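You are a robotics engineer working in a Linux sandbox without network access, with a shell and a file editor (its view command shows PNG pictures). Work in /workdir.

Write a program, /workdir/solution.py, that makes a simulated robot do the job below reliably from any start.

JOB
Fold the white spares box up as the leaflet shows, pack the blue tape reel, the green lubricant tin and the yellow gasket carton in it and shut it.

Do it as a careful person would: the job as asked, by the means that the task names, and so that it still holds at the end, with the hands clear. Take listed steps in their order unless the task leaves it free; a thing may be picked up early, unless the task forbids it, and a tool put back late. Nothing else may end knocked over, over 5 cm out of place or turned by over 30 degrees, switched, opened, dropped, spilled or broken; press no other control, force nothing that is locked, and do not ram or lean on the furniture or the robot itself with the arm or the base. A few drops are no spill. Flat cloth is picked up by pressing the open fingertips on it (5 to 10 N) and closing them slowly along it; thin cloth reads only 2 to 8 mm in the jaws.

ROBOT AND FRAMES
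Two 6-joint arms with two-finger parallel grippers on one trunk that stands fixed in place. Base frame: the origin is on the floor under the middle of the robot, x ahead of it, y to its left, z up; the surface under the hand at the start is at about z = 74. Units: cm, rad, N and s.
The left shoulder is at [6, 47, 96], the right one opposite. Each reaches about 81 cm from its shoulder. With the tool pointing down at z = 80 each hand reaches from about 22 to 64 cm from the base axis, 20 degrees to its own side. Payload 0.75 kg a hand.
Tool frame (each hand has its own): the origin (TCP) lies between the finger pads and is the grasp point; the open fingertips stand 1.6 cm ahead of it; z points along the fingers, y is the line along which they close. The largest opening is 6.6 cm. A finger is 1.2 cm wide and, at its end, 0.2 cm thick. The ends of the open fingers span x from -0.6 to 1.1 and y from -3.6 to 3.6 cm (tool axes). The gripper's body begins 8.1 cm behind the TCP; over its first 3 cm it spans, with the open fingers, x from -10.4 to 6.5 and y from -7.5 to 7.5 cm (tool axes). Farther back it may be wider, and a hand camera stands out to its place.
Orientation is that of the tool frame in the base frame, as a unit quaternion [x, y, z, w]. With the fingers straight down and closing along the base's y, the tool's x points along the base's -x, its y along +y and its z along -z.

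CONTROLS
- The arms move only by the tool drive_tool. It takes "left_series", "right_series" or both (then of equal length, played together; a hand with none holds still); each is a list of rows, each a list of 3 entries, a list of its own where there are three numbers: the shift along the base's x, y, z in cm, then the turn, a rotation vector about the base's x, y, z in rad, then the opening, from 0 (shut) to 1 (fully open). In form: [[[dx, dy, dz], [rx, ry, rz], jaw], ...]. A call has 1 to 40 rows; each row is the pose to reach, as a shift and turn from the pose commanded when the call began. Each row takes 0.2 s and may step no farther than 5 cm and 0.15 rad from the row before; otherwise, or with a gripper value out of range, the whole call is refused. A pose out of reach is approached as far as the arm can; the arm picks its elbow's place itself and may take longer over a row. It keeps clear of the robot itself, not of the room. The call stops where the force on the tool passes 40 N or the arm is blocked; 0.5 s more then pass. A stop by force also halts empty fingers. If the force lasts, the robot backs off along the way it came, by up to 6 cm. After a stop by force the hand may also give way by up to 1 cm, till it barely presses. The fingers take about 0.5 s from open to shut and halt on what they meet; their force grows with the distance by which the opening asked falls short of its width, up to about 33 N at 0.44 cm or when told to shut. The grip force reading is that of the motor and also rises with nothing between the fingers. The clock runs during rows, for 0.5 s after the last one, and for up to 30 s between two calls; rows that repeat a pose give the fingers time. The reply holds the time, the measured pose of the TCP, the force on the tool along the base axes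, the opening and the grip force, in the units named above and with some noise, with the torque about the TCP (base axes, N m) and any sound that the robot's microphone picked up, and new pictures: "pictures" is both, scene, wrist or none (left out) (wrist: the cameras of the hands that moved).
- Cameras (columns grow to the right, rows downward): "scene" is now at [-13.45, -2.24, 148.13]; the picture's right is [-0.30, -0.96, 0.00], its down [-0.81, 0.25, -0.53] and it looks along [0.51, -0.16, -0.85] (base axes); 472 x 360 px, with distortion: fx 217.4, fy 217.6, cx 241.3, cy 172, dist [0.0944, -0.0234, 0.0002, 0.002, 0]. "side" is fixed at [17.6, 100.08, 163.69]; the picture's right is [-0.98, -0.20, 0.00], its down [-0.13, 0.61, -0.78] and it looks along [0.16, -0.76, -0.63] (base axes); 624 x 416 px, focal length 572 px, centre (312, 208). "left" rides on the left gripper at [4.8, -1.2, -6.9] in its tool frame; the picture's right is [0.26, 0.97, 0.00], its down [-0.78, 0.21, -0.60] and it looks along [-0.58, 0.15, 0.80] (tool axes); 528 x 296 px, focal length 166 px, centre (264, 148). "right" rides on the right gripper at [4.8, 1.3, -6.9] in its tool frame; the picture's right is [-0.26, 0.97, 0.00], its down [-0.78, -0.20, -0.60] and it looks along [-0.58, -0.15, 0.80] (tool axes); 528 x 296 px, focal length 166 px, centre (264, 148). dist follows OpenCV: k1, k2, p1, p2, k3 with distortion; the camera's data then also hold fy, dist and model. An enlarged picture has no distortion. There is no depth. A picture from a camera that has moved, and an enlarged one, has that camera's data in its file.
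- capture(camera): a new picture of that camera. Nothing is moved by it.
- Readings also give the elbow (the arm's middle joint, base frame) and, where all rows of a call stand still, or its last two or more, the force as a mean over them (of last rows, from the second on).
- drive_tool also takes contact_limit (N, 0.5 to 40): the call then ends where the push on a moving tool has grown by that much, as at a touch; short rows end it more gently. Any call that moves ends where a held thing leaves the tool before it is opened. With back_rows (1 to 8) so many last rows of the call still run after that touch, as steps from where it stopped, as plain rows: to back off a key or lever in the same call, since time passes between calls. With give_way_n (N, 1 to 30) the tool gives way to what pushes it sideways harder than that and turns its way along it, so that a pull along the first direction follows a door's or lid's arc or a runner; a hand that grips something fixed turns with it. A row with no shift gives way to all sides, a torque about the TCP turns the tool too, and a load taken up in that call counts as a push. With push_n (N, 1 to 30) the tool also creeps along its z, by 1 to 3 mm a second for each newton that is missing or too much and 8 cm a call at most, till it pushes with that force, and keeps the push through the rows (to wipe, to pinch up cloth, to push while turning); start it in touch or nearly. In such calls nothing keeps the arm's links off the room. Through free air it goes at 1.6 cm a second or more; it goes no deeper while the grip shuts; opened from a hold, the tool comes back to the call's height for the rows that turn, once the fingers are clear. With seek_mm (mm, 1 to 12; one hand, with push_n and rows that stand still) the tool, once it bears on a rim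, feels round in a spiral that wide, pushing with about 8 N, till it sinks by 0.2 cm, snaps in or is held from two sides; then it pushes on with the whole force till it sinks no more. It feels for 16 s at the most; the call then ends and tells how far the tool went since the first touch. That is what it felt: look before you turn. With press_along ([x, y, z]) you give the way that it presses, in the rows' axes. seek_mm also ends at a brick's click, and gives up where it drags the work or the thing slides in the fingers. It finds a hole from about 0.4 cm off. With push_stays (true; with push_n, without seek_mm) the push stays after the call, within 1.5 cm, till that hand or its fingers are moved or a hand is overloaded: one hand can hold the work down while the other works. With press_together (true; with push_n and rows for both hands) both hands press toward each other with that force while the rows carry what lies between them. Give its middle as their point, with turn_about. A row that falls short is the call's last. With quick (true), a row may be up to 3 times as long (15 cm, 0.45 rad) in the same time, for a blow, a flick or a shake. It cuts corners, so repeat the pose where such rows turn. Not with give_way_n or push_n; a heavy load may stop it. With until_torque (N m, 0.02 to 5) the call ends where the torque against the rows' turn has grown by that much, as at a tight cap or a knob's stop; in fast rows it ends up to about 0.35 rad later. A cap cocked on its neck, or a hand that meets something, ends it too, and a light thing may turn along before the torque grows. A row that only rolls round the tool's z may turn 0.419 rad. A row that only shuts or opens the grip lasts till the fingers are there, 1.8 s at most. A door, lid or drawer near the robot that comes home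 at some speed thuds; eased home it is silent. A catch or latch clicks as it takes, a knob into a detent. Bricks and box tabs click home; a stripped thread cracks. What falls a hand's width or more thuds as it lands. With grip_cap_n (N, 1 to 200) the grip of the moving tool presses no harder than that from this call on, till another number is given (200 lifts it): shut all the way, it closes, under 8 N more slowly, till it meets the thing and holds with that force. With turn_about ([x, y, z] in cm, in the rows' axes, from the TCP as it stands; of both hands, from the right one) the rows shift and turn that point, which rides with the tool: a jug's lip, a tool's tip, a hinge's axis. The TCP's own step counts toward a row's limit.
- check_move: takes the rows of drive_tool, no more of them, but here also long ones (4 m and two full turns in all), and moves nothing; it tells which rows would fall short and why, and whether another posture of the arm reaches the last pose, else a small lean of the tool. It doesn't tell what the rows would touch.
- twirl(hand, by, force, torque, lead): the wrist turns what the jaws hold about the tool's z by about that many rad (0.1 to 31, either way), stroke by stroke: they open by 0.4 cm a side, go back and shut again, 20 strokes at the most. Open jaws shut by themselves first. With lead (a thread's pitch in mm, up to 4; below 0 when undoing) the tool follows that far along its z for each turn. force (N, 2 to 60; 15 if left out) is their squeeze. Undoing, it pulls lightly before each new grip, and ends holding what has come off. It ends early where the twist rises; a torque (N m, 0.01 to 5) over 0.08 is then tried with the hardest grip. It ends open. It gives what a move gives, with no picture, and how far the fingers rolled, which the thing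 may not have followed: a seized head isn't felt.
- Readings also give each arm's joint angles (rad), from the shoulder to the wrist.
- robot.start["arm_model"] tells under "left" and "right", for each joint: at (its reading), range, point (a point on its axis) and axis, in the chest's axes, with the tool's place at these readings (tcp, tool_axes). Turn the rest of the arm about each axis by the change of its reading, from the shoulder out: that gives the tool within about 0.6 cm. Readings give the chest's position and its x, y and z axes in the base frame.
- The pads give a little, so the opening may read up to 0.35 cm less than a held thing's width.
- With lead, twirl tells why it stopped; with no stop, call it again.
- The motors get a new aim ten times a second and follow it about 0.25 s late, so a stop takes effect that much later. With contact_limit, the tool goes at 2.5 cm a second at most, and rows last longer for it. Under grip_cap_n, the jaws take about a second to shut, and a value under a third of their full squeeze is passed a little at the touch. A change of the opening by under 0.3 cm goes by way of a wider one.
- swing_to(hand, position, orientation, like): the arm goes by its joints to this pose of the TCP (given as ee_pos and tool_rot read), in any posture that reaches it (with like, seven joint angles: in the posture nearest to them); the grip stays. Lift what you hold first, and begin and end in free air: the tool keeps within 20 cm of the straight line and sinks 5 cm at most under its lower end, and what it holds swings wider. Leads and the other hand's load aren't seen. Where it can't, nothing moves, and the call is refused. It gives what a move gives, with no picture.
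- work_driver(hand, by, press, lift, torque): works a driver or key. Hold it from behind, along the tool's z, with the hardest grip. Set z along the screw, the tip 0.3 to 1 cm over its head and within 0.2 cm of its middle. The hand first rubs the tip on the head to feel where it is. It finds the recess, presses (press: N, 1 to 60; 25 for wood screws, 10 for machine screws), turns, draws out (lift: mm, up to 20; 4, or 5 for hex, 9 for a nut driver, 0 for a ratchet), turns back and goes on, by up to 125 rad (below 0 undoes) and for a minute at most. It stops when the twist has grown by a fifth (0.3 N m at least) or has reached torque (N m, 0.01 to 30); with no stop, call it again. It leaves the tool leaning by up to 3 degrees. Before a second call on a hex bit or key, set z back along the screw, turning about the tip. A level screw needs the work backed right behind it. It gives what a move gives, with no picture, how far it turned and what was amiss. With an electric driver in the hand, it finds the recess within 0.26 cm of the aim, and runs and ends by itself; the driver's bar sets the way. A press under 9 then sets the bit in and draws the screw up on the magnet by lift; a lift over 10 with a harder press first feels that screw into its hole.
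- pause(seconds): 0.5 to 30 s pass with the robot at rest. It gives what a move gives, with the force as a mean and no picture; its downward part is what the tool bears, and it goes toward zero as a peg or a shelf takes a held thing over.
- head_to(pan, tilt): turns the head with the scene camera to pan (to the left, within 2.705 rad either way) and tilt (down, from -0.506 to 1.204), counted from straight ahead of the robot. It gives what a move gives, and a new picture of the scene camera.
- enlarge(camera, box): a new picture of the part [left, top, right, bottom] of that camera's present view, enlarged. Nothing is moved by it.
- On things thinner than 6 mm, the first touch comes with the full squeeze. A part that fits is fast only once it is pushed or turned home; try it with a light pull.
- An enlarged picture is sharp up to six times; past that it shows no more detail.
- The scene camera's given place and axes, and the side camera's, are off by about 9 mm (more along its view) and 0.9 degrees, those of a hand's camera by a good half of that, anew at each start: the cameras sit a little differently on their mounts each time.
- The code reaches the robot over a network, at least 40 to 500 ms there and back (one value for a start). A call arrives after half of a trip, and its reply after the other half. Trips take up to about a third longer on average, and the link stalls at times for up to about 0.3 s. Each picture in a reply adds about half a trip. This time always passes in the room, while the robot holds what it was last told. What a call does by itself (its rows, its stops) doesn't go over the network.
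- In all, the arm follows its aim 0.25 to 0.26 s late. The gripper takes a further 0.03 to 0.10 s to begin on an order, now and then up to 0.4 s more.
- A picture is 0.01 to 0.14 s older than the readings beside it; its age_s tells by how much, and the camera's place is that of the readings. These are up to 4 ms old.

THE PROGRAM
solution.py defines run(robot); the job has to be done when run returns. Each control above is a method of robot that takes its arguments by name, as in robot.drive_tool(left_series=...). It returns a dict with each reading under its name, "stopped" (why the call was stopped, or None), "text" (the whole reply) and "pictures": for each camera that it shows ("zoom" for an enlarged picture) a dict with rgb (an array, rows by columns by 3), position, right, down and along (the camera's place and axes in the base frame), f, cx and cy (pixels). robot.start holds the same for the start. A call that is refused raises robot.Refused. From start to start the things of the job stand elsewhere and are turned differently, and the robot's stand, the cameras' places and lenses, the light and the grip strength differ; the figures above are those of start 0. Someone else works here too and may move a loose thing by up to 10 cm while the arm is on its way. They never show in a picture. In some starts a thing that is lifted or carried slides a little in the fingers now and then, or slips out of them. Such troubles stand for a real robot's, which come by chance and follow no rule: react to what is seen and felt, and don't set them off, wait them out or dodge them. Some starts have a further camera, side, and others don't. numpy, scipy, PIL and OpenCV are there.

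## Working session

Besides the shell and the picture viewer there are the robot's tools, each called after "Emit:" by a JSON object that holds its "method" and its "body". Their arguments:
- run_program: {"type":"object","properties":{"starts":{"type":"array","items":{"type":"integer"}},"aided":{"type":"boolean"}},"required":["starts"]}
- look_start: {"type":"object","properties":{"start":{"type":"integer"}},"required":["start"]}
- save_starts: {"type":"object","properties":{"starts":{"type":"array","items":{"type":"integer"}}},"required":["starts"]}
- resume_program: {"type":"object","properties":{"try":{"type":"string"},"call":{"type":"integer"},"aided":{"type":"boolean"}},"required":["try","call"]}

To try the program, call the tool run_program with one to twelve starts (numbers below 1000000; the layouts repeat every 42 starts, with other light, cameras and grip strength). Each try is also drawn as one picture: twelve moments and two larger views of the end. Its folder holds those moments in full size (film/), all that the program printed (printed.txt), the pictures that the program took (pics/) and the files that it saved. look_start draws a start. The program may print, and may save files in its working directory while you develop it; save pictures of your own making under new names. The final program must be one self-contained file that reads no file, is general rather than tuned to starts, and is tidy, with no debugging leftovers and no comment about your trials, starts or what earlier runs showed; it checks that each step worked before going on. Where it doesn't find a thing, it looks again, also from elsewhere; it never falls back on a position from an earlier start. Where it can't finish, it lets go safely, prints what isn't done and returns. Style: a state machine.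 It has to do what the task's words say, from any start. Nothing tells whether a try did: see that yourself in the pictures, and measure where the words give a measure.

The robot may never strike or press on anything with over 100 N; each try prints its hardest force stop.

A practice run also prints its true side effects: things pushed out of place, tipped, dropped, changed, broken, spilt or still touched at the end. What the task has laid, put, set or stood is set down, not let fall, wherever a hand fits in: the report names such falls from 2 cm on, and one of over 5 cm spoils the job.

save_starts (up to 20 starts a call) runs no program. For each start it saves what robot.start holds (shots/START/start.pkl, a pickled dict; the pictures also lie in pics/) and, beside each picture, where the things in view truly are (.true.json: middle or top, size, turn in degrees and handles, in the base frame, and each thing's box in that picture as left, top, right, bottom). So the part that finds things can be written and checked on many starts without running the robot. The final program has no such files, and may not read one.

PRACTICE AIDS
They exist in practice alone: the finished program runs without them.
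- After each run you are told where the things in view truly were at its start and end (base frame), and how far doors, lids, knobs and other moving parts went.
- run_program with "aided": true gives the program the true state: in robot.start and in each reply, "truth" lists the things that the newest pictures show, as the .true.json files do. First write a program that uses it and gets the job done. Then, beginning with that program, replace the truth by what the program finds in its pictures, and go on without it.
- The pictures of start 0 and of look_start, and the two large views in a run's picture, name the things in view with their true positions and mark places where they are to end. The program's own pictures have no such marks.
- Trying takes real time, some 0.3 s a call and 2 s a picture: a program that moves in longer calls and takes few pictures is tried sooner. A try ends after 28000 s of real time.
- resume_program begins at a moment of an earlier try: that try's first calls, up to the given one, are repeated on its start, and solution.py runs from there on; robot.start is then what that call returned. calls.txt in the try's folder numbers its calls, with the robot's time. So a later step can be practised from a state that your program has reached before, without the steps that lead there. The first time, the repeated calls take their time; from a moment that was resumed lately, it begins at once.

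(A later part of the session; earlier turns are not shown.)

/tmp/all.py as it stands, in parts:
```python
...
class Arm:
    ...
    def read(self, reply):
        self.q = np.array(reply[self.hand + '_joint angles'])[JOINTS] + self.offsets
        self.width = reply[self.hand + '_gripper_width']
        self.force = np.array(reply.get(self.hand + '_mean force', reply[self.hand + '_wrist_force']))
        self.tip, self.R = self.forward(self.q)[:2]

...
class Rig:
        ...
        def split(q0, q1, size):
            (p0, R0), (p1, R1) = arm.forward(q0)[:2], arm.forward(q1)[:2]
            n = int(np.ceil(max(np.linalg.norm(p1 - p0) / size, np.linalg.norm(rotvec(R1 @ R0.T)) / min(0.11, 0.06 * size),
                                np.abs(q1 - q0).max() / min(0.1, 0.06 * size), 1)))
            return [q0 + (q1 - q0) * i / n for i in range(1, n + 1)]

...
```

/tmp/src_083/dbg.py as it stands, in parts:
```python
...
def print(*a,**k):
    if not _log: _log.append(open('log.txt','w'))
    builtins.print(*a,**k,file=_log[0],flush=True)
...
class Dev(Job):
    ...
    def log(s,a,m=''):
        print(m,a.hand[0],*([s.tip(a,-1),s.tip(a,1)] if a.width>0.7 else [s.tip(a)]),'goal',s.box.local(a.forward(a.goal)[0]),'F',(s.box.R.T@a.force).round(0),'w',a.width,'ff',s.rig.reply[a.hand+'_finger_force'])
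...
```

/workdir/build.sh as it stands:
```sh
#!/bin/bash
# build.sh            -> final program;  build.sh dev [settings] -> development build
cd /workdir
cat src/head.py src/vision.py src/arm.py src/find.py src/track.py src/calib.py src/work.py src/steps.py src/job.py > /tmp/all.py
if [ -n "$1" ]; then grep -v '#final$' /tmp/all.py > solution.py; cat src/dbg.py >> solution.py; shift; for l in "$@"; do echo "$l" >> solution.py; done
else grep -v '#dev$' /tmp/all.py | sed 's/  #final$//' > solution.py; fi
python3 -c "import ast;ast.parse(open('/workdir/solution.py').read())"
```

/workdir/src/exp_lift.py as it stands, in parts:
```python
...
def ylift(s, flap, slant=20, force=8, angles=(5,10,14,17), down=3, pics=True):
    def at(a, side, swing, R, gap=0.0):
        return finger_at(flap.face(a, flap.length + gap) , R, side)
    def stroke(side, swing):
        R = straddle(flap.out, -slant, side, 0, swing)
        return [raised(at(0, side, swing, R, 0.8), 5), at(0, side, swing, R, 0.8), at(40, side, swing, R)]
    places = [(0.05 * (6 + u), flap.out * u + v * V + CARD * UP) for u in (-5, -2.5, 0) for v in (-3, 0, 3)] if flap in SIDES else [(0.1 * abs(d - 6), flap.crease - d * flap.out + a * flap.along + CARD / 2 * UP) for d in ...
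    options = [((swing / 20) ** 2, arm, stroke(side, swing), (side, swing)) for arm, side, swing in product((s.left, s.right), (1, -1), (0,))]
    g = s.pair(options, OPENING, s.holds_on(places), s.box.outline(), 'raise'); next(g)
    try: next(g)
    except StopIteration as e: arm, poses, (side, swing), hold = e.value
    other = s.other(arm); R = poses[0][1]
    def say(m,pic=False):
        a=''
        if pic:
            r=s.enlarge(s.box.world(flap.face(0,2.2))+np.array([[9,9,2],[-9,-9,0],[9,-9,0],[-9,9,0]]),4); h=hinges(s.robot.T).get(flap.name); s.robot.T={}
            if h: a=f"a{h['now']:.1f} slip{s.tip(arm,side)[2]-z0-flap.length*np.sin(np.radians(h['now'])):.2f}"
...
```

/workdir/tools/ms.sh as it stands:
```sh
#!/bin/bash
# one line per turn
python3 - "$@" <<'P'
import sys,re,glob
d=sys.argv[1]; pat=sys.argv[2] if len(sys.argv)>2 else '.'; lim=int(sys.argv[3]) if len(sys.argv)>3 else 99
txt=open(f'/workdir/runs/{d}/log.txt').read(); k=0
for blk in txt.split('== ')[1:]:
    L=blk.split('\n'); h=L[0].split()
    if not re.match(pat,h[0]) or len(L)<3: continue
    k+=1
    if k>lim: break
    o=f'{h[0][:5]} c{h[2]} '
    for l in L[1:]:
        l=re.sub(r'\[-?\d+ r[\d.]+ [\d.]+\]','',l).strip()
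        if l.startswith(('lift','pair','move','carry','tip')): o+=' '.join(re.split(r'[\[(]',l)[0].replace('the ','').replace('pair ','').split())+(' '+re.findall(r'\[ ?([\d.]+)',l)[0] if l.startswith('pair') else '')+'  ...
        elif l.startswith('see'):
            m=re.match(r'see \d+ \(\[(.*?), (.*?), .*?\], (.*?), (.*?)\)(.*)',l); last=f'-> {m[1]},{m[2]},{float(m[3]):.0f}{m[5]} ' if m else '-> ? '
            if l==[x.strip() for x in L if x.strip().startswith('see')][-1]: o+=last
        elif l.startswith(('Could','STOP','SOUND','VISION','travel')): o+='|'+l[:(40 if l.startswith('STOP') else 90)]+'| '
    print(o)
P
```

```bash
cd /workdir; grep -v "track\|VISION\|see\|==\|pair" runs/086_start2/log.txt | cut -c1-520
```

```text
resume ('083_start2', 102)
Traceback (most recent call last):
  File "solution.py", line 2394, in run
    try: _run(robot)
         ~~~~^^^^^^^
  File "solution.py", line 2268, in run
    state = getattr(job, state)()
  File "solution.py", line 2451, in sides
    try: xlift(s,flap,**kw)
         ~~~~~^^^^^^^^^^^^^
  File "solution.py", line 2489, in xlift
    def xlift(s,flap,two=False,**kw): return ylift(s,flap,**kw) if two else _x(s,flap,**kw)
                                             ~~~~~^^^^^^^^^^^^^
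  File "solution.py", line 2464, in ylift
    holds[other] = holds_of(other, card)
                   ~~~~~~~~^^^^^^^^^^^^^
  File "solution.py", line 1441, in <lambda>
    return lambda arm, card: self.holds(arm, places, card)
                             ~~~~~~~~~~^^^^^^^^^^^^^^^^^^^
  File "solution.py", line 1452, in holds
    if block_gap(standing, self.pose(*pose), finger_blocks(width)) > 0.6:
       ~~~~~~~~~^^^^^^^^^^^^^^^^^^^^^^^^^^^^^^^^^^^^^^^^^^^^^^^^^^
  File "solution.py", line 916, in block_gap
    deepest = np.maximum(np.maximum(x, y), z).min()
ValueError: zero-size array to reduction operation minimum which has no identity
```

```bash
cd /workdir; sed -i "s/s.holds_on(places), s.box.outline(), 'raise')/s.holds_on(places), s.box.outline(**{flap.name:45}), 'raise')/" src/exp_lift.py
./build.sh dev "VISION='rescue'" "RESUME=[('083_start2',102)]" "$(cat src/exp_lift.py)" "TRIALS=[('sideL',dict(two=1,slant=20,force=8)),('sideL',dict(two=1,slant=8,force=8)),('sideL',dict(two=1,slant=45,force=8)),('sideL',dict(two=1,slant=20,force=14)),('sideR',dict(two=1,slant=20,force=10,angles=(8,16,24,32,40))),('sideL',dict(plan='stairs',pinch=22,pinf=30,ts=(4,9,14,19,25,30)))]"
```

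```text
(no output)
```

Emit:
{"method": "resume_program", "body": {"try": "083_start2", "call": 102, "aided": true}}

```text
start 2: the program ran to its end; ended at 533 s after 154 calls; force stops 1, the hardest at 40 N; side effects: none; picture: runs/087_start2/film.png
truly, at the start (base frame, cm): white spares box middle [27.7, 19.2, 74.1], turned -116.0 degrees; blue tape reel middle [26.0, -0.3, 74.8], turned -98.0 degrees; white spares box inside top [27.8, 19.1, 74.3], turned -116.0 degrees; green lubricant tin middle [54.5, -3.4, 74.9], turned -78.0 degrees; yellow gasket carton middle [38.0, -4.3, 74.9], turned -177.0 degrees; black diffuser middle [31.1, -19.2, 75.2], turned -90.0 degrees; blue valve cap middle [40.0, 46.8, 75.7], turned -90.0 degrees; white spares box left back ear middle [39.8, 25.8, 74.1], turned to 0.0 degrees (shut 90.0, open 0.0); blue valve cap middle [46.8, 46.8, 75.7], turned -90.0 degrees; black diffuser middle [22.3, -19.2, 75.2], turned -90.0 degrees; white spares box left side middle [32.6, 29.4, 74.1], turned to 0.0 degrees (shut 90.0, open 0.0); white spares box right back ear middle [30.0, 5.5, 74.1], turned to 0.0 degrees (shut 90.0, open 0.0); white spares box left lid wing middle [46.4, 21.5, 74.1], turned to 0.0 degrees (shut 90.0, open 0.0); white spares box right lid wing middle [37.5, 3.0, 74.1], turned to 0.0 degrees (shut 90.0, open 0.0); black diffuser middle [39.9, -19.2, 75.2], turned -90.0 degrees; black thumb knob middle [32.8, 46.8, 74.9], turned -90.0 degrees
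truly, at the end (base frame, cm): white spares box middle [33.6, 3.2, 74.1], turned -115.0 degrees; blue tape reel middle [51.9, -35.8, 74.8], turned -150.0 degrees; white spares box inside top [33.7, 3.1, 74.3], turned -115.0 degrees; green lubricant tin middle [56.5, -15.3, 74.9], turned -88.0 degrees; yellow gasket carton middle [27.8, -35.7, 74.9], turned -165.0 degrees; black thumb knob middle [32.8, 46.8, 74.9], turned -90.0 degrees; blue valve cap middle [40.0, 46.8, 75.7], turned -90.0 degrees; cream impeller middle [31.1, -28.0, 75.0], turned -73.0 degrees; clamp bridge middle [25.8, 50.0, 74.7], turned 0.0 degrees; cream impeller middle [39.9, -28.0, 75.0], turned -56.0 degrees; black thumb knob middle [32.8, 53.2, 74.9], turned -90.0 degrees; blue valve cap middle [40.0, 53.2, 75.7], turned -90.0 degrees; blue valve cap middle [46.8, 46.8, 75.7], turned -90.0 degrees; cream impeller middle [22.3, -28.0, 75.0], turned -90.0 degrees; black diffuser middle [38.9, -20.9, 75.2], turned -99.0 degrees; black diffuser middle [31.1, -19.3, 75.2], turned -90.0 degrees
truly, parts that move: white spares box left back ear turns from 90 (shut) to 0 (open) degrees: 0 at the start, 0 to 0.3 on the way, 0.3 at the end; white spares box left side turns from 90 (shut) to 0 (open) degrees: 0 at the start, 0 to 31.5 on the way, 12.2 at the end; white spares box right back ear turns from 90 (shut) to 0 (open) degrees: 0 at the start, 0 to 0.4 on the way, 0.4 at the end; white spares box left lid wing turns from 90 (shut) to 0 (open) degrees: 0 at the start, 0 to 0.2 on the way, 0.2 at the end; white spares box right lid wing turns from 90 (shut) to 0 (open) degrees: 0 at the start, 0 to 0.2 on the way, 0.2 at the end; white spares box right side turns from 90 (shut) to 0 (open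) degrees: 0.3 at the start, -0 to 2.6 on the way, 0.2 at the end; white spares box front wall turns from 90 (shut) to 0 (open) degrees: 0.3 at the start, 0.1 to 0.5 on the way, 0.3 at the end; white spares box right front ear turns from 90 (shut) to 0 (open) degrees: -0 at the start, -0 to 0.5 on the way, 0.5 at the end
```

```bash
cd /workdir; grep -v "track\|VISION\|see\|==\|pair" runs/087_start2/log.txt | cut -c1-520
```

```text
resume ('083_start2', 102)
Y sideL left1 slant20 force8 z0 -0.01 in x3.73 z0.06 F16,-1 hold-0.26 | 5 x3.67 z0.56 F17,-3 hold-0.26 a7.3 slip0.01| 10 x3.58 z0.87 F15,-4 hold-0.22 a10.6 slip0.07| 14 x-0.53 z1.14 F-3,-3 hold-0.22 a-0.0 slip1.14|
Y sideL left1 slant8 force8 z0 -0.02 in x3.80 z0.03 F18,5 hold-0.25 | 5 x3.65 z0.33 F14,-4 hold-0.28 a4.5 slip-0.01| 10 x3.56 z0.94 F13,-4 hold-0.28 a12.0 slip0.03|   STOP 146 stopped in row 1 (right hand): the force on the tool passed its limit at 40 N (the readings are from after the
 14 x-0.36 z1.10 F0,0 hold-0.35 a-0.0 slip1.10|
Y sideL left1 slant45 force8 z0 0.13 in x4.20 z0.05 F20,8 hold-0.12 | 5 x4.09 z0.39 F17,-4 hold-0.14 a4.2 slip0.07| 10 x4.00 z0.87 F17,-3 hold-0.19 a11.6 slip-0.01| 14 x3.91 z1.27 F15,-4 hold-0.19 a17.7 slip-0.06| 17 x3.79 z1.44 F11,-2 hold-0.19 a19.4 slip-0.02|
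Y sideL left1 slant20 force14 z0 -0.02   STOP 191 stopped in row 12 (left hand): the arm was blocked (hand on something outside); the commanded pose is now the 
 in x3.62 z0.37 F-0,-0 hold-0.36 | 5 x-3.30 z1.30 F11,-4 hold-0.51 a4.5 slip0.96|
 l [0.01 3.   0.27] goal [-0.    2.99  0.38] F [ 3.  7. 14.] w 0.0 ff 25.7
Y sideR right-1 slant20 force10 z0 0.12 in x4.27 z0.02 F25,12 hold-0.00 | 8 x4.17 z0.19 F18,-2 hold-0.17 a2.6 slip-0.01| 16 x2.76 z1.91 F-1,-2 hold-0.13 a0.2 slip1.90|
X sideL left1 pinch22 pin30 stairs drop0.31 tilt-3.4 grip w5.76 pin-1.28 z0.00 ff18 F-1,33 | 4 w5.73 pin-1.30 z0.78 ff20 F0,26 a15.3 slip-0.37| 9 w4.11 pin0.15 z1.05 ff12 F6,25 a17.5 slip-0.26| 14 w4.06 pin-0.02 z1.14 ff18 F9,29 a20.3 slip-0.37| 19 w4.03 pin-0.22 z1.43 ff18 F12,31 a23.7 slip-0.33| 25 w4.02 pin-0.43 z1.75 ff17 F12,34 a28.1 slip-0.31| 30 w4.01 pin-0.58 z1.92 ff20 F15,35 a31.5 slip-0.36|
```

```bash
cd /workdir; sed -i "s/at(40, side, swing, R)\]/at(40, side, swing, R), at(150, side, swing, R, -1.1)]/" src/exp_lift.py
./build.sh dev "VISION='rescue'" "RESUME=[('083_start2',102)]" "$(cat src/exp_lift.py)" "A=dict(two=1,slant=45,force=6,angles=(6,12,18,26,34)); B=dict(plan='stairs',pinch=22,pinf=30,ts=(0,8,19,30))" "TRIALS=[('sideL',A),('sideR',A),('wingL',A),('wingR',A),('inner',B)]"
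```

```text
(no output)
```

Emit:
{"method": "resume_program", "body": {"try": "083_start2", "call": 102, "aided": true}}

```text
start 2: the program ran to its end; ended at 345 s after 61 calls; force stops 0; side effects: none; picture: runs/088_start2/film.png
truly, at the start (base frame, cm): white spares box middle [27.7, 19.2, 74.1], turned -116.0 degrees; blue tape reel middle [26.0, -0.3, 74.8], turned -98.0 degrees; white spares box inside top [27.8, 19.1, 74.3], turned -116.0 degrees; green lubricant tin middle [54.5, -3.4, 74.9], turned -78.0 degrees; yellow gasket carton middle [38.0, -4.3, 74.9], turned -177.0 degrees; black diffuser middle [31.1, -19.2, 75.2], turned -90.0 degrees; blue valve cap middle [40.0, 46.8, 75.7], turned -90.0 degrees; white spares box left back ear middle [39.8, 25.8, 74.1], turned to 0.0 degrees (shut 90.0, open 0.0); blue valve cap middle [46.8, 46.8, 75.7], turned -90.0 degrees; black diffuser middle [22.3, -19.2, 75.2], turned -90.0 degrees; white spares box left side middle [32.6, 29.4, 74.1], turned to 0.0 degrees (shut 90.0, open 0.0); white spares box right back ear middle [30.0, 5.5, 74.1], turned to 0.0 degrees (shut 90.0, open 0.0); white spares box left lid wing middle [46.4, 21.5, 74.1], turned to 0.0 degrees (shut 90.0, open 0.0); white spares box right lid wing middle [37.5, 3.0, 74.1], turned to 0.0 degrees (shut 90.0, open 0.0); black diffuser middle [39.9, -19.2, 75.2], turned -90.0 degrees; black thumb knob middle [32.8, 46.8, 74.9], turned -90.0 degrees
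truly, at the end (base frame, cm): white spares box middle [35.1, 5.0, 74.2], turned -115.0 degrees; blue tape reel middle [51.9, -35.8, 74.8], turned -150.0 degrees; white spares box inside top [35.3, 4.9, 74.3], turned -115.0 degrees; green lubricant tin middle [56.5, -15.3, 74.9], turned -88.0 degrees; yellow gasket carton middle [27.8, -35.7, 74.9], turned -165.0 degrees; blue valve cap middle [40.0, 46.8, 75.7], turned -90.0 degrees; black thumb knob middle [32.8, 46.8, 74.9], turned -90.0 degrees; cream impeller middle [31.1, -28.0, 75.0], turned -73.0 degrees; cream impeller middle [39.9, -28.0, 75.0], turned -56.0 degrees; clamp bridge middle [25.8, 50.0, 74.7], turned 0.0 degrees; cream impeller middle [22.3, -28.0, 75.0], turned -90.0 degrees; blue valve cap middle [46.8, 46.8, 75.7], turned -90.0 degrees; blue valve cap middle [40.0, 53.2, 75.7], turned -90.0 degrees; black thumb knob middle [32.8, 53.2, 74.9], turned -90.0 degrees; black diffuser middle [31.1, -19.2, 75.2], turned -90.0 degrees; clamp bridge middle [20.3, 50.0, 74.7], turned 0.0 degrees
truly, parts that move: white spares box left back ear turns from 90 (shut) to 0 (open) degrees: 0 at the start, 0 to 0.3 on the way, 0.3 at the end; white spares box left side turns from 90 (shut) to 0 (open) degrees: 0 at the start, 0 to 26.5 on the way, 7.5 at the end; white spares box right back ear turns from 90 (shut) to 0 (open) degrees: 0 at the start, 0 to 0.3 on the way, 0.3 at the end; white spares box left lid wing turns from 90 (shut) to 0 (open) degrees: 0 at the start, 0 to 0.2 on the way, 0.2 at the end; white spares box right lid wing turns from 90 (shut) to 0 (open) degrees: 0 at the start, 0 to 0.2 on the way, 0 at the end; white spares box back wall turns from 90 (shut) to 0 (open) degrees: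 0.1 at the start, -0.1 to 0.2 on the way, -0.1 at the end; white spares box right side turns from 90 (shut) to 0 (open) degrees: 0.3 at the start, 0.3 to 0.3 on the way, 0.3 at the end; white spares box front wall turns from 90 (shut) to 0 (open) degrees: 0.3 at the start, 0.3 to 0.3 on the way, 0.3 at the end
```

```bash
cd /workdir; grep -v "track\|VISION\|see\|==\|pair" runs/088_start2/log.txt | cut -c1-520; ./build.sh dev "VISION='rescue'" "RESUME=[('083_start2',102)]" "$(cat src/exp_lift.py)" "A=dict(two=1,slant=45,force=6,angles=(6,12,18,26,34)); B=dict(plan='stairs',pinch=22,pinf=30,ts=(0,8,19,30))" "TRIALS=[('sideL',B),('sideR',B),('wingL',B),('wingR',B)]"
```

```text
resume ('083_start2', 102)
Y sideL left1 slant45 force6 z0 0.09 in x4.08 z0.05 F13,4 hold-0.08 | 6 x4.04 z0.43 F12,-6 hold-0.08 a5.2 slip0.03| 12 x3.90 z1.03 F11,-5 hold-0.12 a12.9 slip0.06| 18 x3.84 z1.24 F10,-5 hold-0.19 a15.7 slip0.06| 26 x3.55 z1.94 F9,-4 hold-0.19 a26.5 slip-0.01| 34 x0.97 z2.79 F-1,-4 hold-0.15 a7.5 slip2.22|
fail the two hands cannot reach to raise
fail the two hands cannot reach to raise
Y wingR right-1 slant45 force6 z0 0.43 in x2.76 z0.04 F4,4 hold0.03 | 6 x2.56 z0.44 F-4,-4 hold0.03 a0.0 slip0.44| 12 x2.94 z0.57 F-3,-4 hold0.03 a0.0 slip0.57| 18 x2.58 z1.04 F0,-3 hold0.03 a0.0 slip1.04| 26 x2.56 z1.44 F-1,-4 hold0.02 a0.0 slip1.44| 34 x2.58 z1.87 F1,-3 hold0.02 a0.0 slip1.87|
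fail no hand can reach to lift
```

Emit:
{"method": "resume_program", "body": {"try": "083_start2", "call": 102, "aided": true}}

```text
start 2: the program ran to its end; ended at 318 s after 36 calls; force stops 0; side effects: none; picture: runs/089_start2/film.png
truly, at the start (base frame, cm): white spares box middle [27.7, 19.2, 74.1], turned -116.0 degrees; blue tape reel middle [26.0, -0.3, 74.8], turned -98.0 degrees; white spares box inside top [27.8, 19.1, 74.3], turned -116.0 degrees; green lubricant tin middle [54.5, -3.4, 74.9], turned -78.0 degrees; yellow gasket carton middle [38.0, -4.3, 74.9], turned -177.0 degrees; black diffuser middle [31.1, -19.2, 75.2], turned -90.0 degrees; blue valve cap middle [40.0, 46.8, 75.7], turned -90.0 degrees; white spares box left back ear middle [39.8, 25.8, 74.1], turned to 0.0 degrees (shut 90.0, open 0.0); blue valve cap middle [46.8, 46.8, 75.7], turned -90.0 degrees; black diffuser middle [22.3, -19.2, 75.2], turned -90.0 degrees; white spares box left side middle [32.6, 29.4, 74.1], turned to 0.0 degrees (shut 90.0, open 0.0); white spares box right back ear middle [30.0, 5.5, 74.1], turned to 0.0 degrees (shut 90.0, open 0.0); white spares box left lid wing middle [46.4, 21.5, 74.1], turned to 0.0 degrees (shut 90.0, open 0.0); white spares box right lid wing middle [37.5, 3.0, 74.1], turned to 0.0 degrees (shut 90.0, open 0.0); black diffuser middle [39.9, -19.2, 75.2], turned -90.0 degrees; black thumb knob middle [32.8, 46.8, 74.9], turned -90.0 degrees
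truly, at the end (base frame, cm): white spares box middle [36.4, 7.0, 74.1], turned -117.0 degrees; blue tape reel middle [51.9, -35.8, 74.8], turned -150.0 degrees; white spares box inside top [36.6, 6.9, 74.3], turned -117.0 degrees; green lubricant tin middle [56.5, -15.3, 74.9], turned -88.0 degrees; yellow gasket carton middle [27.8, -35.7, 74.9], turned -165.0 degrees; cream impeller middle [31.1, -28.0, 75.0], turned -73.0 degrees; black thumb knob middle [32.8, 46.8, 74.9], turned -90.0 degrees; blue valve cap middle [40.0, 46.8, 75.7], turned -90.0 degrees; cream impeller middle [39.9, -28.0, 75.0], turned -56.0 degrees; cream impeller middle [22.3, -28.0, 75.0], turned -90.0 degrees; black diffuser middle [31.1, -19.2, 75.2], turned -90.0 degrees; clamp bridge middle [25.8, 50.0, 74.7], turned 0.0 degrees; blue valve cap middle [46.8, 46.8, 75.7], turned -90.0 degrees; black thumb knob middle [32.8, 53.2, 74.9], turned -90.0 degrees; blue valve cap middle [40.0, 53.2, 75.7], turned -90.0 degrees; black diffuser middle [39.9, -19.2, 75.2], turned -90.0 degrees
truly, parts that move: white spares box left back ear turns from 90 (shut) to 0 (open) degrees: 0 at the start, 0 to 0.5 on the way, 0.4 at the end; white spares box left side turns from 90 (shut) to 0 (open) degrees: 0 at the start, 0 to 6.7 on the way, 0.4 at the end; white spares box right back ear turns from 90 (shut) to 0 (open) degrees: 0 at the start, 0 to 0.3 on the way, 0.3 at the end; white spares box left lid wing turns from 90 (shut) to 0 (open) degrees: 0 at the start, 0 to 0 on the way, 0 at the end; white spares box right lid wing turns from 90 (shut) to 0 (open) degrees: 0 at the start, 0 to 0.2 on the way, 0.2 at the end; white spares box left front ear turns from 90 (shut) to 0 (open)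 degrees: -0 at the start, -0 to 0.3 on the way, 0.3 at the end; white spares box back wall turns from 90 (shut) to 0 (open) degrees: 0.1 at the start, 0 to 0.2 on the way, 0 at the end; white spares box front wall turns from 90 (shut) to 0 (open) degrees: 0.3 at the start, 0.1 to 0.6 on the way, 0.2 at the end
```

```bash
cd /workdir; grep -v "track\|VISION\|see\|==\|pair" runs/089_start2/log.txt | cut -c1-520
```

```text
resume ('083_start2', 102)
X sideL left1 pinch22 pin30 stairs drop0.30 tilt-3.4 grip w5.82 pin-1.31 z0.00 ff19 F-2,28 | 0 w5.21 pin-0.68 z0.48 ff19 F-2,23 a6.7 slip-0.03| 8 w0.84 pin0.08 z0.40 ff1 F-3,20 a0.3 slip0.38|
X sideR left-1 pinch22 pin30 stairs drop0.32 tilt-4.2 grip w5.37 pin-0.76 z0.00 ff17 F-1,23 | 0 w4.73 pin-0.24 z0.51 ff19 F2,19 a6.2 slip0.04| 8 w1.55 pin-0.08 z0.50 ff0 F1,20 a0.6 slip0.46|
fail no hand can reach to lift
fail no hand can reach to lift
```

```bash
cd /workdir; for n in 9 16 20; do echo "--- $n"; tools/ms.sh 083_start$n "front|back" 9 | sed 's/|VISION err \[[^]]*\]//; s/ [0-9]s|//; s/heard: //g' | cut -c1-215; done; for n in 1 5 12 27; do echo "--- $n"; tools/ms.sh 083_start$n "front" 3 | sed 's/|VISION err \[[^]]*\]//; s/ [0-9]s|//' | cut -c1-215; done
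```

```text
--- 9
front c522 carry box left 0.4 -> 34.5,2.9,4  {} 
front c534 roll front wall right 11.1 -> 32.9,4.3,4 sideR 89 sideL 89 earFR 89 earFL 89 front 52 top 32 inner 71  {'inner': 9, 'top': -6, 'earFR': -10} 
front c578 roll front wall right 9.1 -> 32.4,7.0,4 sideR 92 earFR 93 front 52 top 23 inner 71  {'inner': 4, 'earFR': -11} 
front c620 roll front wall right 11.3 -> 31.8,8.5,5 earFR 90 front 52 top 33 inner 72  {'inner': -41, 'top': 40, 'front': -4, 'earFR': -6} 
front c664 carry box left 0.3 -> 34.5,2.8,4  {} 
front c675 roll front wall right 8.9 -> 33.9,4.4,4 front 52 top 33 inner 72  {'inner': -41, 'top': 41, 'front': -4, 'earFR': -6} 
front c719 roll front wall right 8.8 -> 33.3,5.8,5 front 52 top 33 inner 72  {'inner': -41, 'top': 40, 'front': -4, 'earFR': -6} 
front c761 roll front wall right 8.7 -> 33.0,7.5,5 front 52 top 32 inner 76  {'inner': -37, 'top': 41, 'front': -4, 'earFR': -6} 
front c803 roll front wall right 9.3 -> 32.6,9.0,6 front 52 top 33 inner 76  {'inner': -44, 'top': 23, 'front': 4, 'earFR': -5} 
--- 16
front c617 carry box left 0.4 -> 35.4,3.8,3  {} 
front c629 roll front wall right 16.2 |STOP 659 stopped in row 2 (right hand): | -> 34.3,4.9,2 sideR 89 sideL 89 earFR 89 front 52 top 32 inner 68  {'inner': -59, 'top': 55, 'front': -4, 'earFL': -3, 'earF| 
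front c673 roll front wall right 9.6 -> 33.9,6.2,3 front 52 top 32 inner 69  {'inner': -58, 'top': 54, 'earFL': -3, 'front': -4, 'earF| 
front c716 roll front wall right 9.4 -> 33.5,7.3,5 front 52 top 32 inner 69  {'inner': -43, 'top': 41, 'earFL': -6, 'front': -4, 'earF| 
front c759 roll front wall right 10.6 -> 33.3,-27.3,80 front 52 top 32 inner 70 |VISION GROSS [  0.2  34.6 -74.2  -1.5] {'front': -4, 'earFL': -5, 'inner': -43, 'top': 42,| 
front c806 carry box right 15.5 -> 36.6,3.8,10 |VISION GROSS [-1.3  0.3 -6.8 -1.5] {} 15s| 
front c822 carry box left 0.2 -> 34.5,4.2,1  {} 14s| 
front c840 roll front wall right 12.6 |Could not roll the front wall home: the left hand does not get to its place| |SOUND 846 left hand out of reach, approached as far as the arm can: row 1 (row 1: the arm | -> 33.
front c859 carry box left 0.3 -> 35.0,3.3,2 |VISION GROSS [ 2.3 -0.3 10.3 -6.8] {} 
--- 20
front c409 roll front wall right 11.5 -> 34.4,4.9,0 sideR 88 sideL 88 earFR 89 earFL 89 front 52 top 33 inner 70  {'inner': 11, 'top': -10, 'earFL': -6, 'earFR': -3} 
front c450 carry box left 1.7 -> 36.0,1.6,3  {} 
front c462 roll front wall right 10.4 |STOP 491 stopped in row 1 (right hand): | -> 35.6,2.8,3 front 52 top 29 inner 80  {'inner': -43, 'top': 27, 'earFL': -8, 'earFR': -4} 
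front c504 roll front wall right 11.2 -> 34.7,4.6,4 front 52 top 29 inner 80  {'inner': -45, 'top': 27, 'front': 3, 'earFL': -8, 'earFR| 
front c547 carry box left 1.2 -> 36.2,1.4,3  {} 
front c561 roll front wall right 10.9 |STOP 591 stopped in row 4 (right hand): | -> 35.7,2.5,3 front 52 top 28 inner 80  {'inner': -44, 'top': 29, 'earFL': -9, 'earFR': -6} 
front c605 roll front wall right 11.2 -> 35.5,4.1,3 front 52 top 32 inner 80  {'inner': -38, 'top': 39, 'earFL': -10, 'front': -3, 'ear| 
front c650 carry box left 0.8 -> 35.9,1.9,2  {} 
front c662 roll front wall right 11. -> 35.5,3.5,3 sideR 91 front 52 top 32 inner 81  {'inner': -35, 'top': 37, 'front': -3, 'earFL': -11, 'ear| 
--- 1
front c550 roll front wall right 10. |STOP 579 stopped in row 2 (right hand): | |STOP 581 stopped in row 6 (right hand): | |SOUND 588 heard: click, click| -> 32.0,8.2,3 sideR 90 sideL 90 earFL 90 front 89 top 79 inn
--- 5
front c542 carry box left 0.4 -> 34.9,4.1,13  {} 
front c554 roll front wall right 15.3 |STOP 584 stopped in row 4 (right hand): | |SOUND 590 heard: click, click| -> 34.4,6.6,12 sideR 90 sideL 90 earFR 90 earFL 90 front 89 top 79 inner 100  {'top': 13, 'earFL': -4,
--- 12
front c438 carry box left 0.3 -> 34.9,1.7,4  {} 
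front c450 roll front wall right 8.9 |SOUND 488 heard: click, click| -> 34.5,4.3,4 sideR 90 earFR 90 front 89 top 80 inner 99  {'top': -35, 'inner': -10, 'earFR': -10} 
--- 27
front c433 carry box left 0.3 -> 35.2,2.7,3  {} 
front c442 roll front wall right 8.9 |SOUND 474 heard: click, click| -> 35.1,5.0,2 sideL 90 earFR 90 earFL 90 front 89 top 79 inner 100  {'top': -52, 'inner': 5, 'earFR': -6} 
```

```bash
cd /workdir; for n in 9 16 20 1 5 12 27; do echo "--- $n"; tools/ms.sh 083_start$n "crease" 9 | grep "crease front" | sed 's/|VISION.*//' | cut -c1-215; python3 - $n <<'EOF'
import sys,re
txt=open(f'runs/083_start{sys.argv[1]}/log.txt').read()
b=[b for b in txt.split('== ') if 'pair roll' in b][0]
L=b.split('\n')
s=[l for l in L if l.startswith('[')]
st=re.findall(r'(\[[^\]]*\]) (\[[^\]]*\]) (\[[^\]]*\]) (\[[^\]]*\])',' '.join(s))
f=lambda x:','.join(x.strip('[] ').split())
print('  ',' | '.join(f'{f(a)}>{f(b)}/{f(c)}' for a,b,c,d in st[-5:]))
for l in re.findall(r' r \[.*',b)[:4]:
    v=re.findall(r'\[(.*?)\]',l); print('    ',' '.join(','.join(x.split()[1:]) for x in v),l[l.rfind(' w '):])
EOF
done
```

```text
--- 9
creas c496 crease front wall right 2.4 -> 33.0,11.7,-1 front 23 top 20 inner 18 
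   -7.1,6.8>-6.9,6.8/-9.6,3.6 | -5.,6.3>-5.,6.4/-7.7,3.2 | -3.6,5.2>-3.5,5.2/-6.4,2.7 | -3.1,3.5>-3.1,3.7/-6.3,2.5 | -3.3,2.1>-3.5,1.8/-6.3,1.3
     -6.26,1.39 -3.54,1.39 -4.72,1.45 -2.,-0.  w 2.72 ff 7.6
     -6.81,2.3 -3.48,1.24 -5.16,1.74 -8.,2.  w 3.49 ff 1.8
     -5.35,1.67 -4.33,1.36 -5.16,1.74 -3.,5.  w 1.06 ff 33.2
     -5.22,1.01 -4.,0.67 -4.84,1.52 1.,9.  w 1.27 ff 16.9
--- 16
creas c590 crease front wall right 8.8 -> 35.4,12.0,-15 front 15 top 26 inner 13 
   -7.1,6.8>-7.,6.8/-9.7,3.6 | -5.,6.3>-4.9,6.3/-7.6,3.1 | -3.6,5.2>-3.4,5.3/-6.4,2.8 | -3.1,3.5>-2.8,4.6/-6.,3.3 | -3.3,2.1>-3.7,0.8/-6.6,0.4
     -6.82,1.19 -4.04,1.17 -4.73,1.45 -4.,1.  w 2.78 ff 4.5
     -6.99,2.71 -3.64,1.66 -5.17,1.74 -6.,2.  w 3.52 ff 1.2
     -5.43,2.07 -4.55,1.81 -5.17,1.74 -2.,4.  w 0.92 ff 19.9
     -5.46,1.33 -4.41,1.04 -4.99,1.94 0.,9.  w 1.09 ff 16.2
--- 20
creas c381 crease front wall right 2.3 -> 34.8,3.5,-1 front 20 top 25 inner 12 
   -7.1,6.8>-7.,6.8/-9.7,3.6 | -5.,6.3>-5.1,6.2/-7.8,3. | -3.6,5.2>-3.7,5.3/-6.6,2.8 | -3.1,3.5>-2.9,3.6/-6.3,2.3 | -3.3,2.1>-3.4,2.8/-6.3,2.2
     -6.37,1.44 -3.74,1.43 -4.73,1.45 -7.,4.  w 2.63 ff 1.5
     -6.72,1.92 -3.35,0.86 -5.17,1.74 -11.,2.  w 3.53 ff 2.3
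     -5.26,1.6 -4.06,1.23 -5.17,1.74 -7.,7.  w 1.26 ff 31.0
     -5.26,0.9 -3.82,0.48 -4.66,1.42 -1.,9.  w 1.5 ff 15.0
--- 1
creas c520 crease front wall right 2.5 -> 32.6,5.6,3 front 22 top 23 inner 13 
   -7.1,6.8>-7.1,6.7/-9.8,3.5 | -5.,6.3>-4.9,6.4/-7.6,3.1 | -3.6,5.2>-3.5,5.4/-6.5,2.9 | -3.1,3.5>-2.9,3.5/-6.1,2.3 | -3.3,2.1>-3.5,2./-6.3,1.5
     -6.51,1.52 -3.85,1.52 -4.73,1.45 -6.,2.  w 2.66 ff 2.4
     -6.63,2.34 -3.27,1.28 -5.17,1.74 -4.,3.  w 3.52 ff 0.8
     -5.28,1.93 -4.,1.55 -5.17,1.74 -3.,6.  w 1.34 ff 29.3
     -5.26,1.84 -3.98,1.48 -4.64,1.74 -5.,17.  w 1.33 ff 16.1
--- 5
creas c514 crease front wall right 3.8 -> 33.9,13.8,-7 front 23 top 24 inner 14 
   -7.1,6.8>-6.8,6.9/-9.6,3.7 | -5.,6.3>-5.,6.3/-7.8,3.1 | -3.6,5.2>-3.5,5./-6.5,2.5 | -3.1,3.5>-3.,3.6/-6.3,2.3 | -3.3,2.1>-3.2,2.4/-6.2,1.9
     -6.35,1.84 -3.64,1.85 -4.72,1.45 -7.,5.  w 2.71 ff 2.6
     -6.69,2.04 -3.31,0.99 -5.17,1.74 2.,4.  w 3.54 ff 2.0
     -5.32,1.61 -4.01,1.23 -5.17,1.74 -4.,9.  w 1.37 ff 22.0
     -5.31,1.42 -3.98,1.05 -4.67,1.42 -0.,18.  w 1.38 ff 13.6
--- 12
creas c408 crease front wall right 2.5 -> 33.8,7.0,-2 front 19 top 24 inner 13 
   -7.1,6.8>-7.,6.9/-9.7,3.7 | -5.,6.3>-5.1,6.3/-7.9,3.1 | -3.6,5.2>-3.6,5.1/-6.5,2.6 | -3.1,3.5>-3.1,3.2/-6.3,2. | -3.3,2.1>-3.4,2.1/-6.3,1.6
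     -6.54,1.61 -3.87,1.61 -4.72,1.45 -2.,3.  w 2.67 ff 2.1
     -6.53,2.3 -3.18,1.25 -5.16,1.74 -7.,3.  w 3.51 ff 2.0
     -5.11,2.02 -3.88,1.66 -5.16,1.74 -1.,9.  w 1.28 ff 30.3
     -5.16,1.87 -3.9,1.51 -4.5,1.84 -2.,18.  w 1.31 ff 14.4
--- 27
creas c408 crease front wall right 4.3 -> 34.6,5.9,-3 sideR 88 front 21 top 27 inner 10 
   -7.1,6.8>-7.,6.8/-9.6,3.6 | -5.,6.3>-4.9,6.3/-7.7,3.1 | -3.6,5.2>-3.3,5.3/-6.3,2.7 | -3.1,3.5>-3.2,3.5/-6.5,2.2 | -3.3,2.1>-3.4,2.3/-6.1,1.8
     -6.37,1.5 -3.64,1.51 -4.73,1.45 -3.,4.  w 2.73 ff 1.7
     -7.1,1.88 -3.67,0.79 -5.17,1.74 -8.,2.  w 3.6 ff 3.0
     -5.69,1.56 -4.26,1.13 -5.17,1.74 -4.,9.  w 1.5 ff 16.8
     -5.58,1.39 -4.21,1. -4.98,1.35 2.,17.  w 1.42 ff 12.9
```

```bash
cd /workdir; cat > src/exp_halt.py <<'EOF'
_n=[0]
def STOP(s,state):
    _n[0]+=1; return _n[0]>NTURNS
EOF
./build.sh dev "VISION='rescue'" "RESUME=[('083_start20',409)]" "QUIET=False" "NTURNS=1" "$(cat src/exp_halt.py)"
```

```text
(no output)
```

Emit:
{"method": "resume_program", "body": {"try": "083_start20", "call": 409, "aided": true}}

```text
start 20: the program ran to its end; ended at 1127 s after 17 calls; force stops 1, the hardest at 40 N; side effects: none; picture: runs/090_start20/film.png
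truly, at the start (base frame, cm): white spares box middle [30.1, 7.5, 74.1], turned -86.0 degrees; blue tape reel middle [32.9, -12.5, 74.8], turned 134.0 degrees; white spares box inside top [30.2, 7.5, 74.3], turned -86.0 degrees; green lubricant tin middle [47.4, -17.5, 74.9], turned -3.0 degrees; yellow gasket carton middle [56.2, -17.2, 74.9], turned -35.0 degrees; white spares box back wall middle [38.1, 7.9, 74.1], turned to -0.0 degrees (shut 90.0, open 0.0); white spares box left back ear middle [37.4, 19.2, 74.1], turned to 0.0 degrees (shut 90.0, open 0.0); white spares box left side middle [29.4, 18.7, 74.1], turned to 0.0 degrees (shut 90.0, open 0.0); white spares box lid middle [45.7, 8.4, 74.1], turned to -0.0 degrees (shut 90.0, open 0.0); white spares box front wall middle [22.0, 7.0, 74.1], turned to -0.0 degrees (shut 90.0, open 0.0); white spares box left lid wing middle [45.3, 18.7, 74.1], turned to 0.0 degrees (shut 90.0, open 0.0); white spares box left front ear middle [21.1, 18.2, 74.1], turned to -0.0 degrees (shut 90.0, open 0.0); white spares box wall top middle [19.5, 6.8, 74.1], turned to -0.0 degrees (shut 90.0, open 0.0); white spares box right back ear middle [38.7, -3.3, 74.1], turned to 0.0 degrees (shut 90.0, open 0.0); white spares box right side middle [30.8, -3.8, 74.1], turned to 0.0 degrees (shut 90.0, open 0.0); white spares box inner wall middle [17.1, 6.7, 74.1], turned to -0.0 degrees (shut 90.0, open 0.0)
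truly, at the end (base frame, cm): white spares box middle [36.1, 2.1, 74.1], turned -81.0 degrees; blue tape reel middle [33.5, -20.1, 74.8], turned 125.0 degrees; white spares box inside top [36.2, 2.1, 74.3], turned -81.0 degrees; green lubricant tin middle [47.4, -17.5, 74.9], turned -3.0 degrees; yellow gasket carton middle [56.2, -17.2, 74.9], turned -35.0 degrees; black diffuser middle [36.1, -34.2, 75.2], turned -90.0 degrees; black diffuser middle [27.3, -34.2, 75.2], turned -90.0 degrees; black thumb knob middle [37.8, 38.2, 74.9], turned -90.0 degrees; clamp bridge middle [30.8, 35.0, 74.7], turned 0.0 degrees; black thumb knob middle [37.8, 31.8, 74.9], turned -90.0 degrees; clamp bridge middle [25.3, 35.0, 74.7], turned 0.0 degrees; blue valve cap middle [45.0, 38.2, 75.7], turned -90.0 degrees; cream impeller middle [36.1, -43.0, 75.0], turned -73.0 degrees; black diffuser middle [44.9, -34.2, 75.2], turned -90.0 degrees; blue valve cap middle [45.0, 31.8, 75.7], turned -90.0 degrees; cream impeller middle [27.3, -43.0, 75.0], turned -90.0 degrees
truly, parts that move: white spares box back wall turns from 90 (shut) to 0 (open) degrees: -0 at the start, -0.1 to 0.2 on the way, 0.1 at the end; white spares box left back ear turns from 90 (shut) to 0 (open) degrees: 0 at the start, 0 to 0.3 on the way, 0.3 at the end; white spares box left side turns from 90 (shut) to 0 (open) degrees: 0 at the start, 0 to 0.4 on the way, 0.4 at the end; white spares box lid turns from 90 (shut) to 0 (open) degrees: -0 at the start, -0.1 to 0.8 on the way, -0.1 at the end; white spares box front wall turns from 90 (shut) to 0 (open) degrees: -0 at the start, -0 to 0.4 on the way, 0.2 at the end; white spares box left lid wing turns from 90 (shut) to 0 (open) degrees: 0 at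 the start, 0 to 0.1 on the way, 0.1 at the end; white spares box left front ear turns from 90 (shut) to 0 (open) degrees: -0 at the start, -0 to 0.5 on the way, 0.4 at the end; white spares box wall top turns from 90 (shut) to 0 (open) degrees: -0 at the start, -0.1 to -0 on the way, -0 at the end
front real 37
```

```bash
cd /workdir; grep -v "track\|VISION\|==\|price" runs/090_start20/log.txt | sed 's/  */ /g; s/earBR [0-9]* //; s/earBL [0-9]* //' | cut -c1-210
```

```text
resume ('083_start20', 409)
 see 416 ([26.8, 4.2, 74.2], -81.0, 0) 
 l [-0.16 2.94 0.21] goal [-0.01 3. 0.38] F [ 2. -1. 15.] w 0.0 ff 25.8
 see 426 ([36.1, 2.1, 74.1], -81.0, 0) 
```

```bash
cd /workdir; ls src tools; wc -l src/*.py; ls runs | tail -25
```

```text
src:
arm.py
base0.py
calib.py
dbg.py
exp0.py
exp_halt.py
exp_lift.py
find.py
geom0.py
head.py
job.py
kin0.py
steps.py
track.py
vision.py
work.py

tools:
bad.py
data.py
dev.py
feas.py
lifts.py
ml.sh
mock.py
mont.py
ms.sh
p.sh
shw.py
trk.py
zm.sh
   239 src/arm.py
    42 src/base0.py
   174 src/calib.py
   120 src/dbg.py
    33 src/exp0.py
     3 src/exp_halt.py
    90 src/exp_lift.py
   170 src/find.py
    17 src/geom0.py
    48 src/head.py
   400 src/job.py
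    27 src/kin0.py
   583 src/steps.py
    91 src/track.py
   340 src/vision.py
   233 src/work.py
  2610 total
080_start23
080_start3
080_start8
080_start9
081_start0
081_start9
082_start0
082_start10
082_start23
082_start9
083_start1
083_start12
083_start16
083_start2
083_start20
083_start27
083_start5
083_start9
084_start2
085_start2
086_start2
087_start2
088_start2
089_start2
090_start20
```

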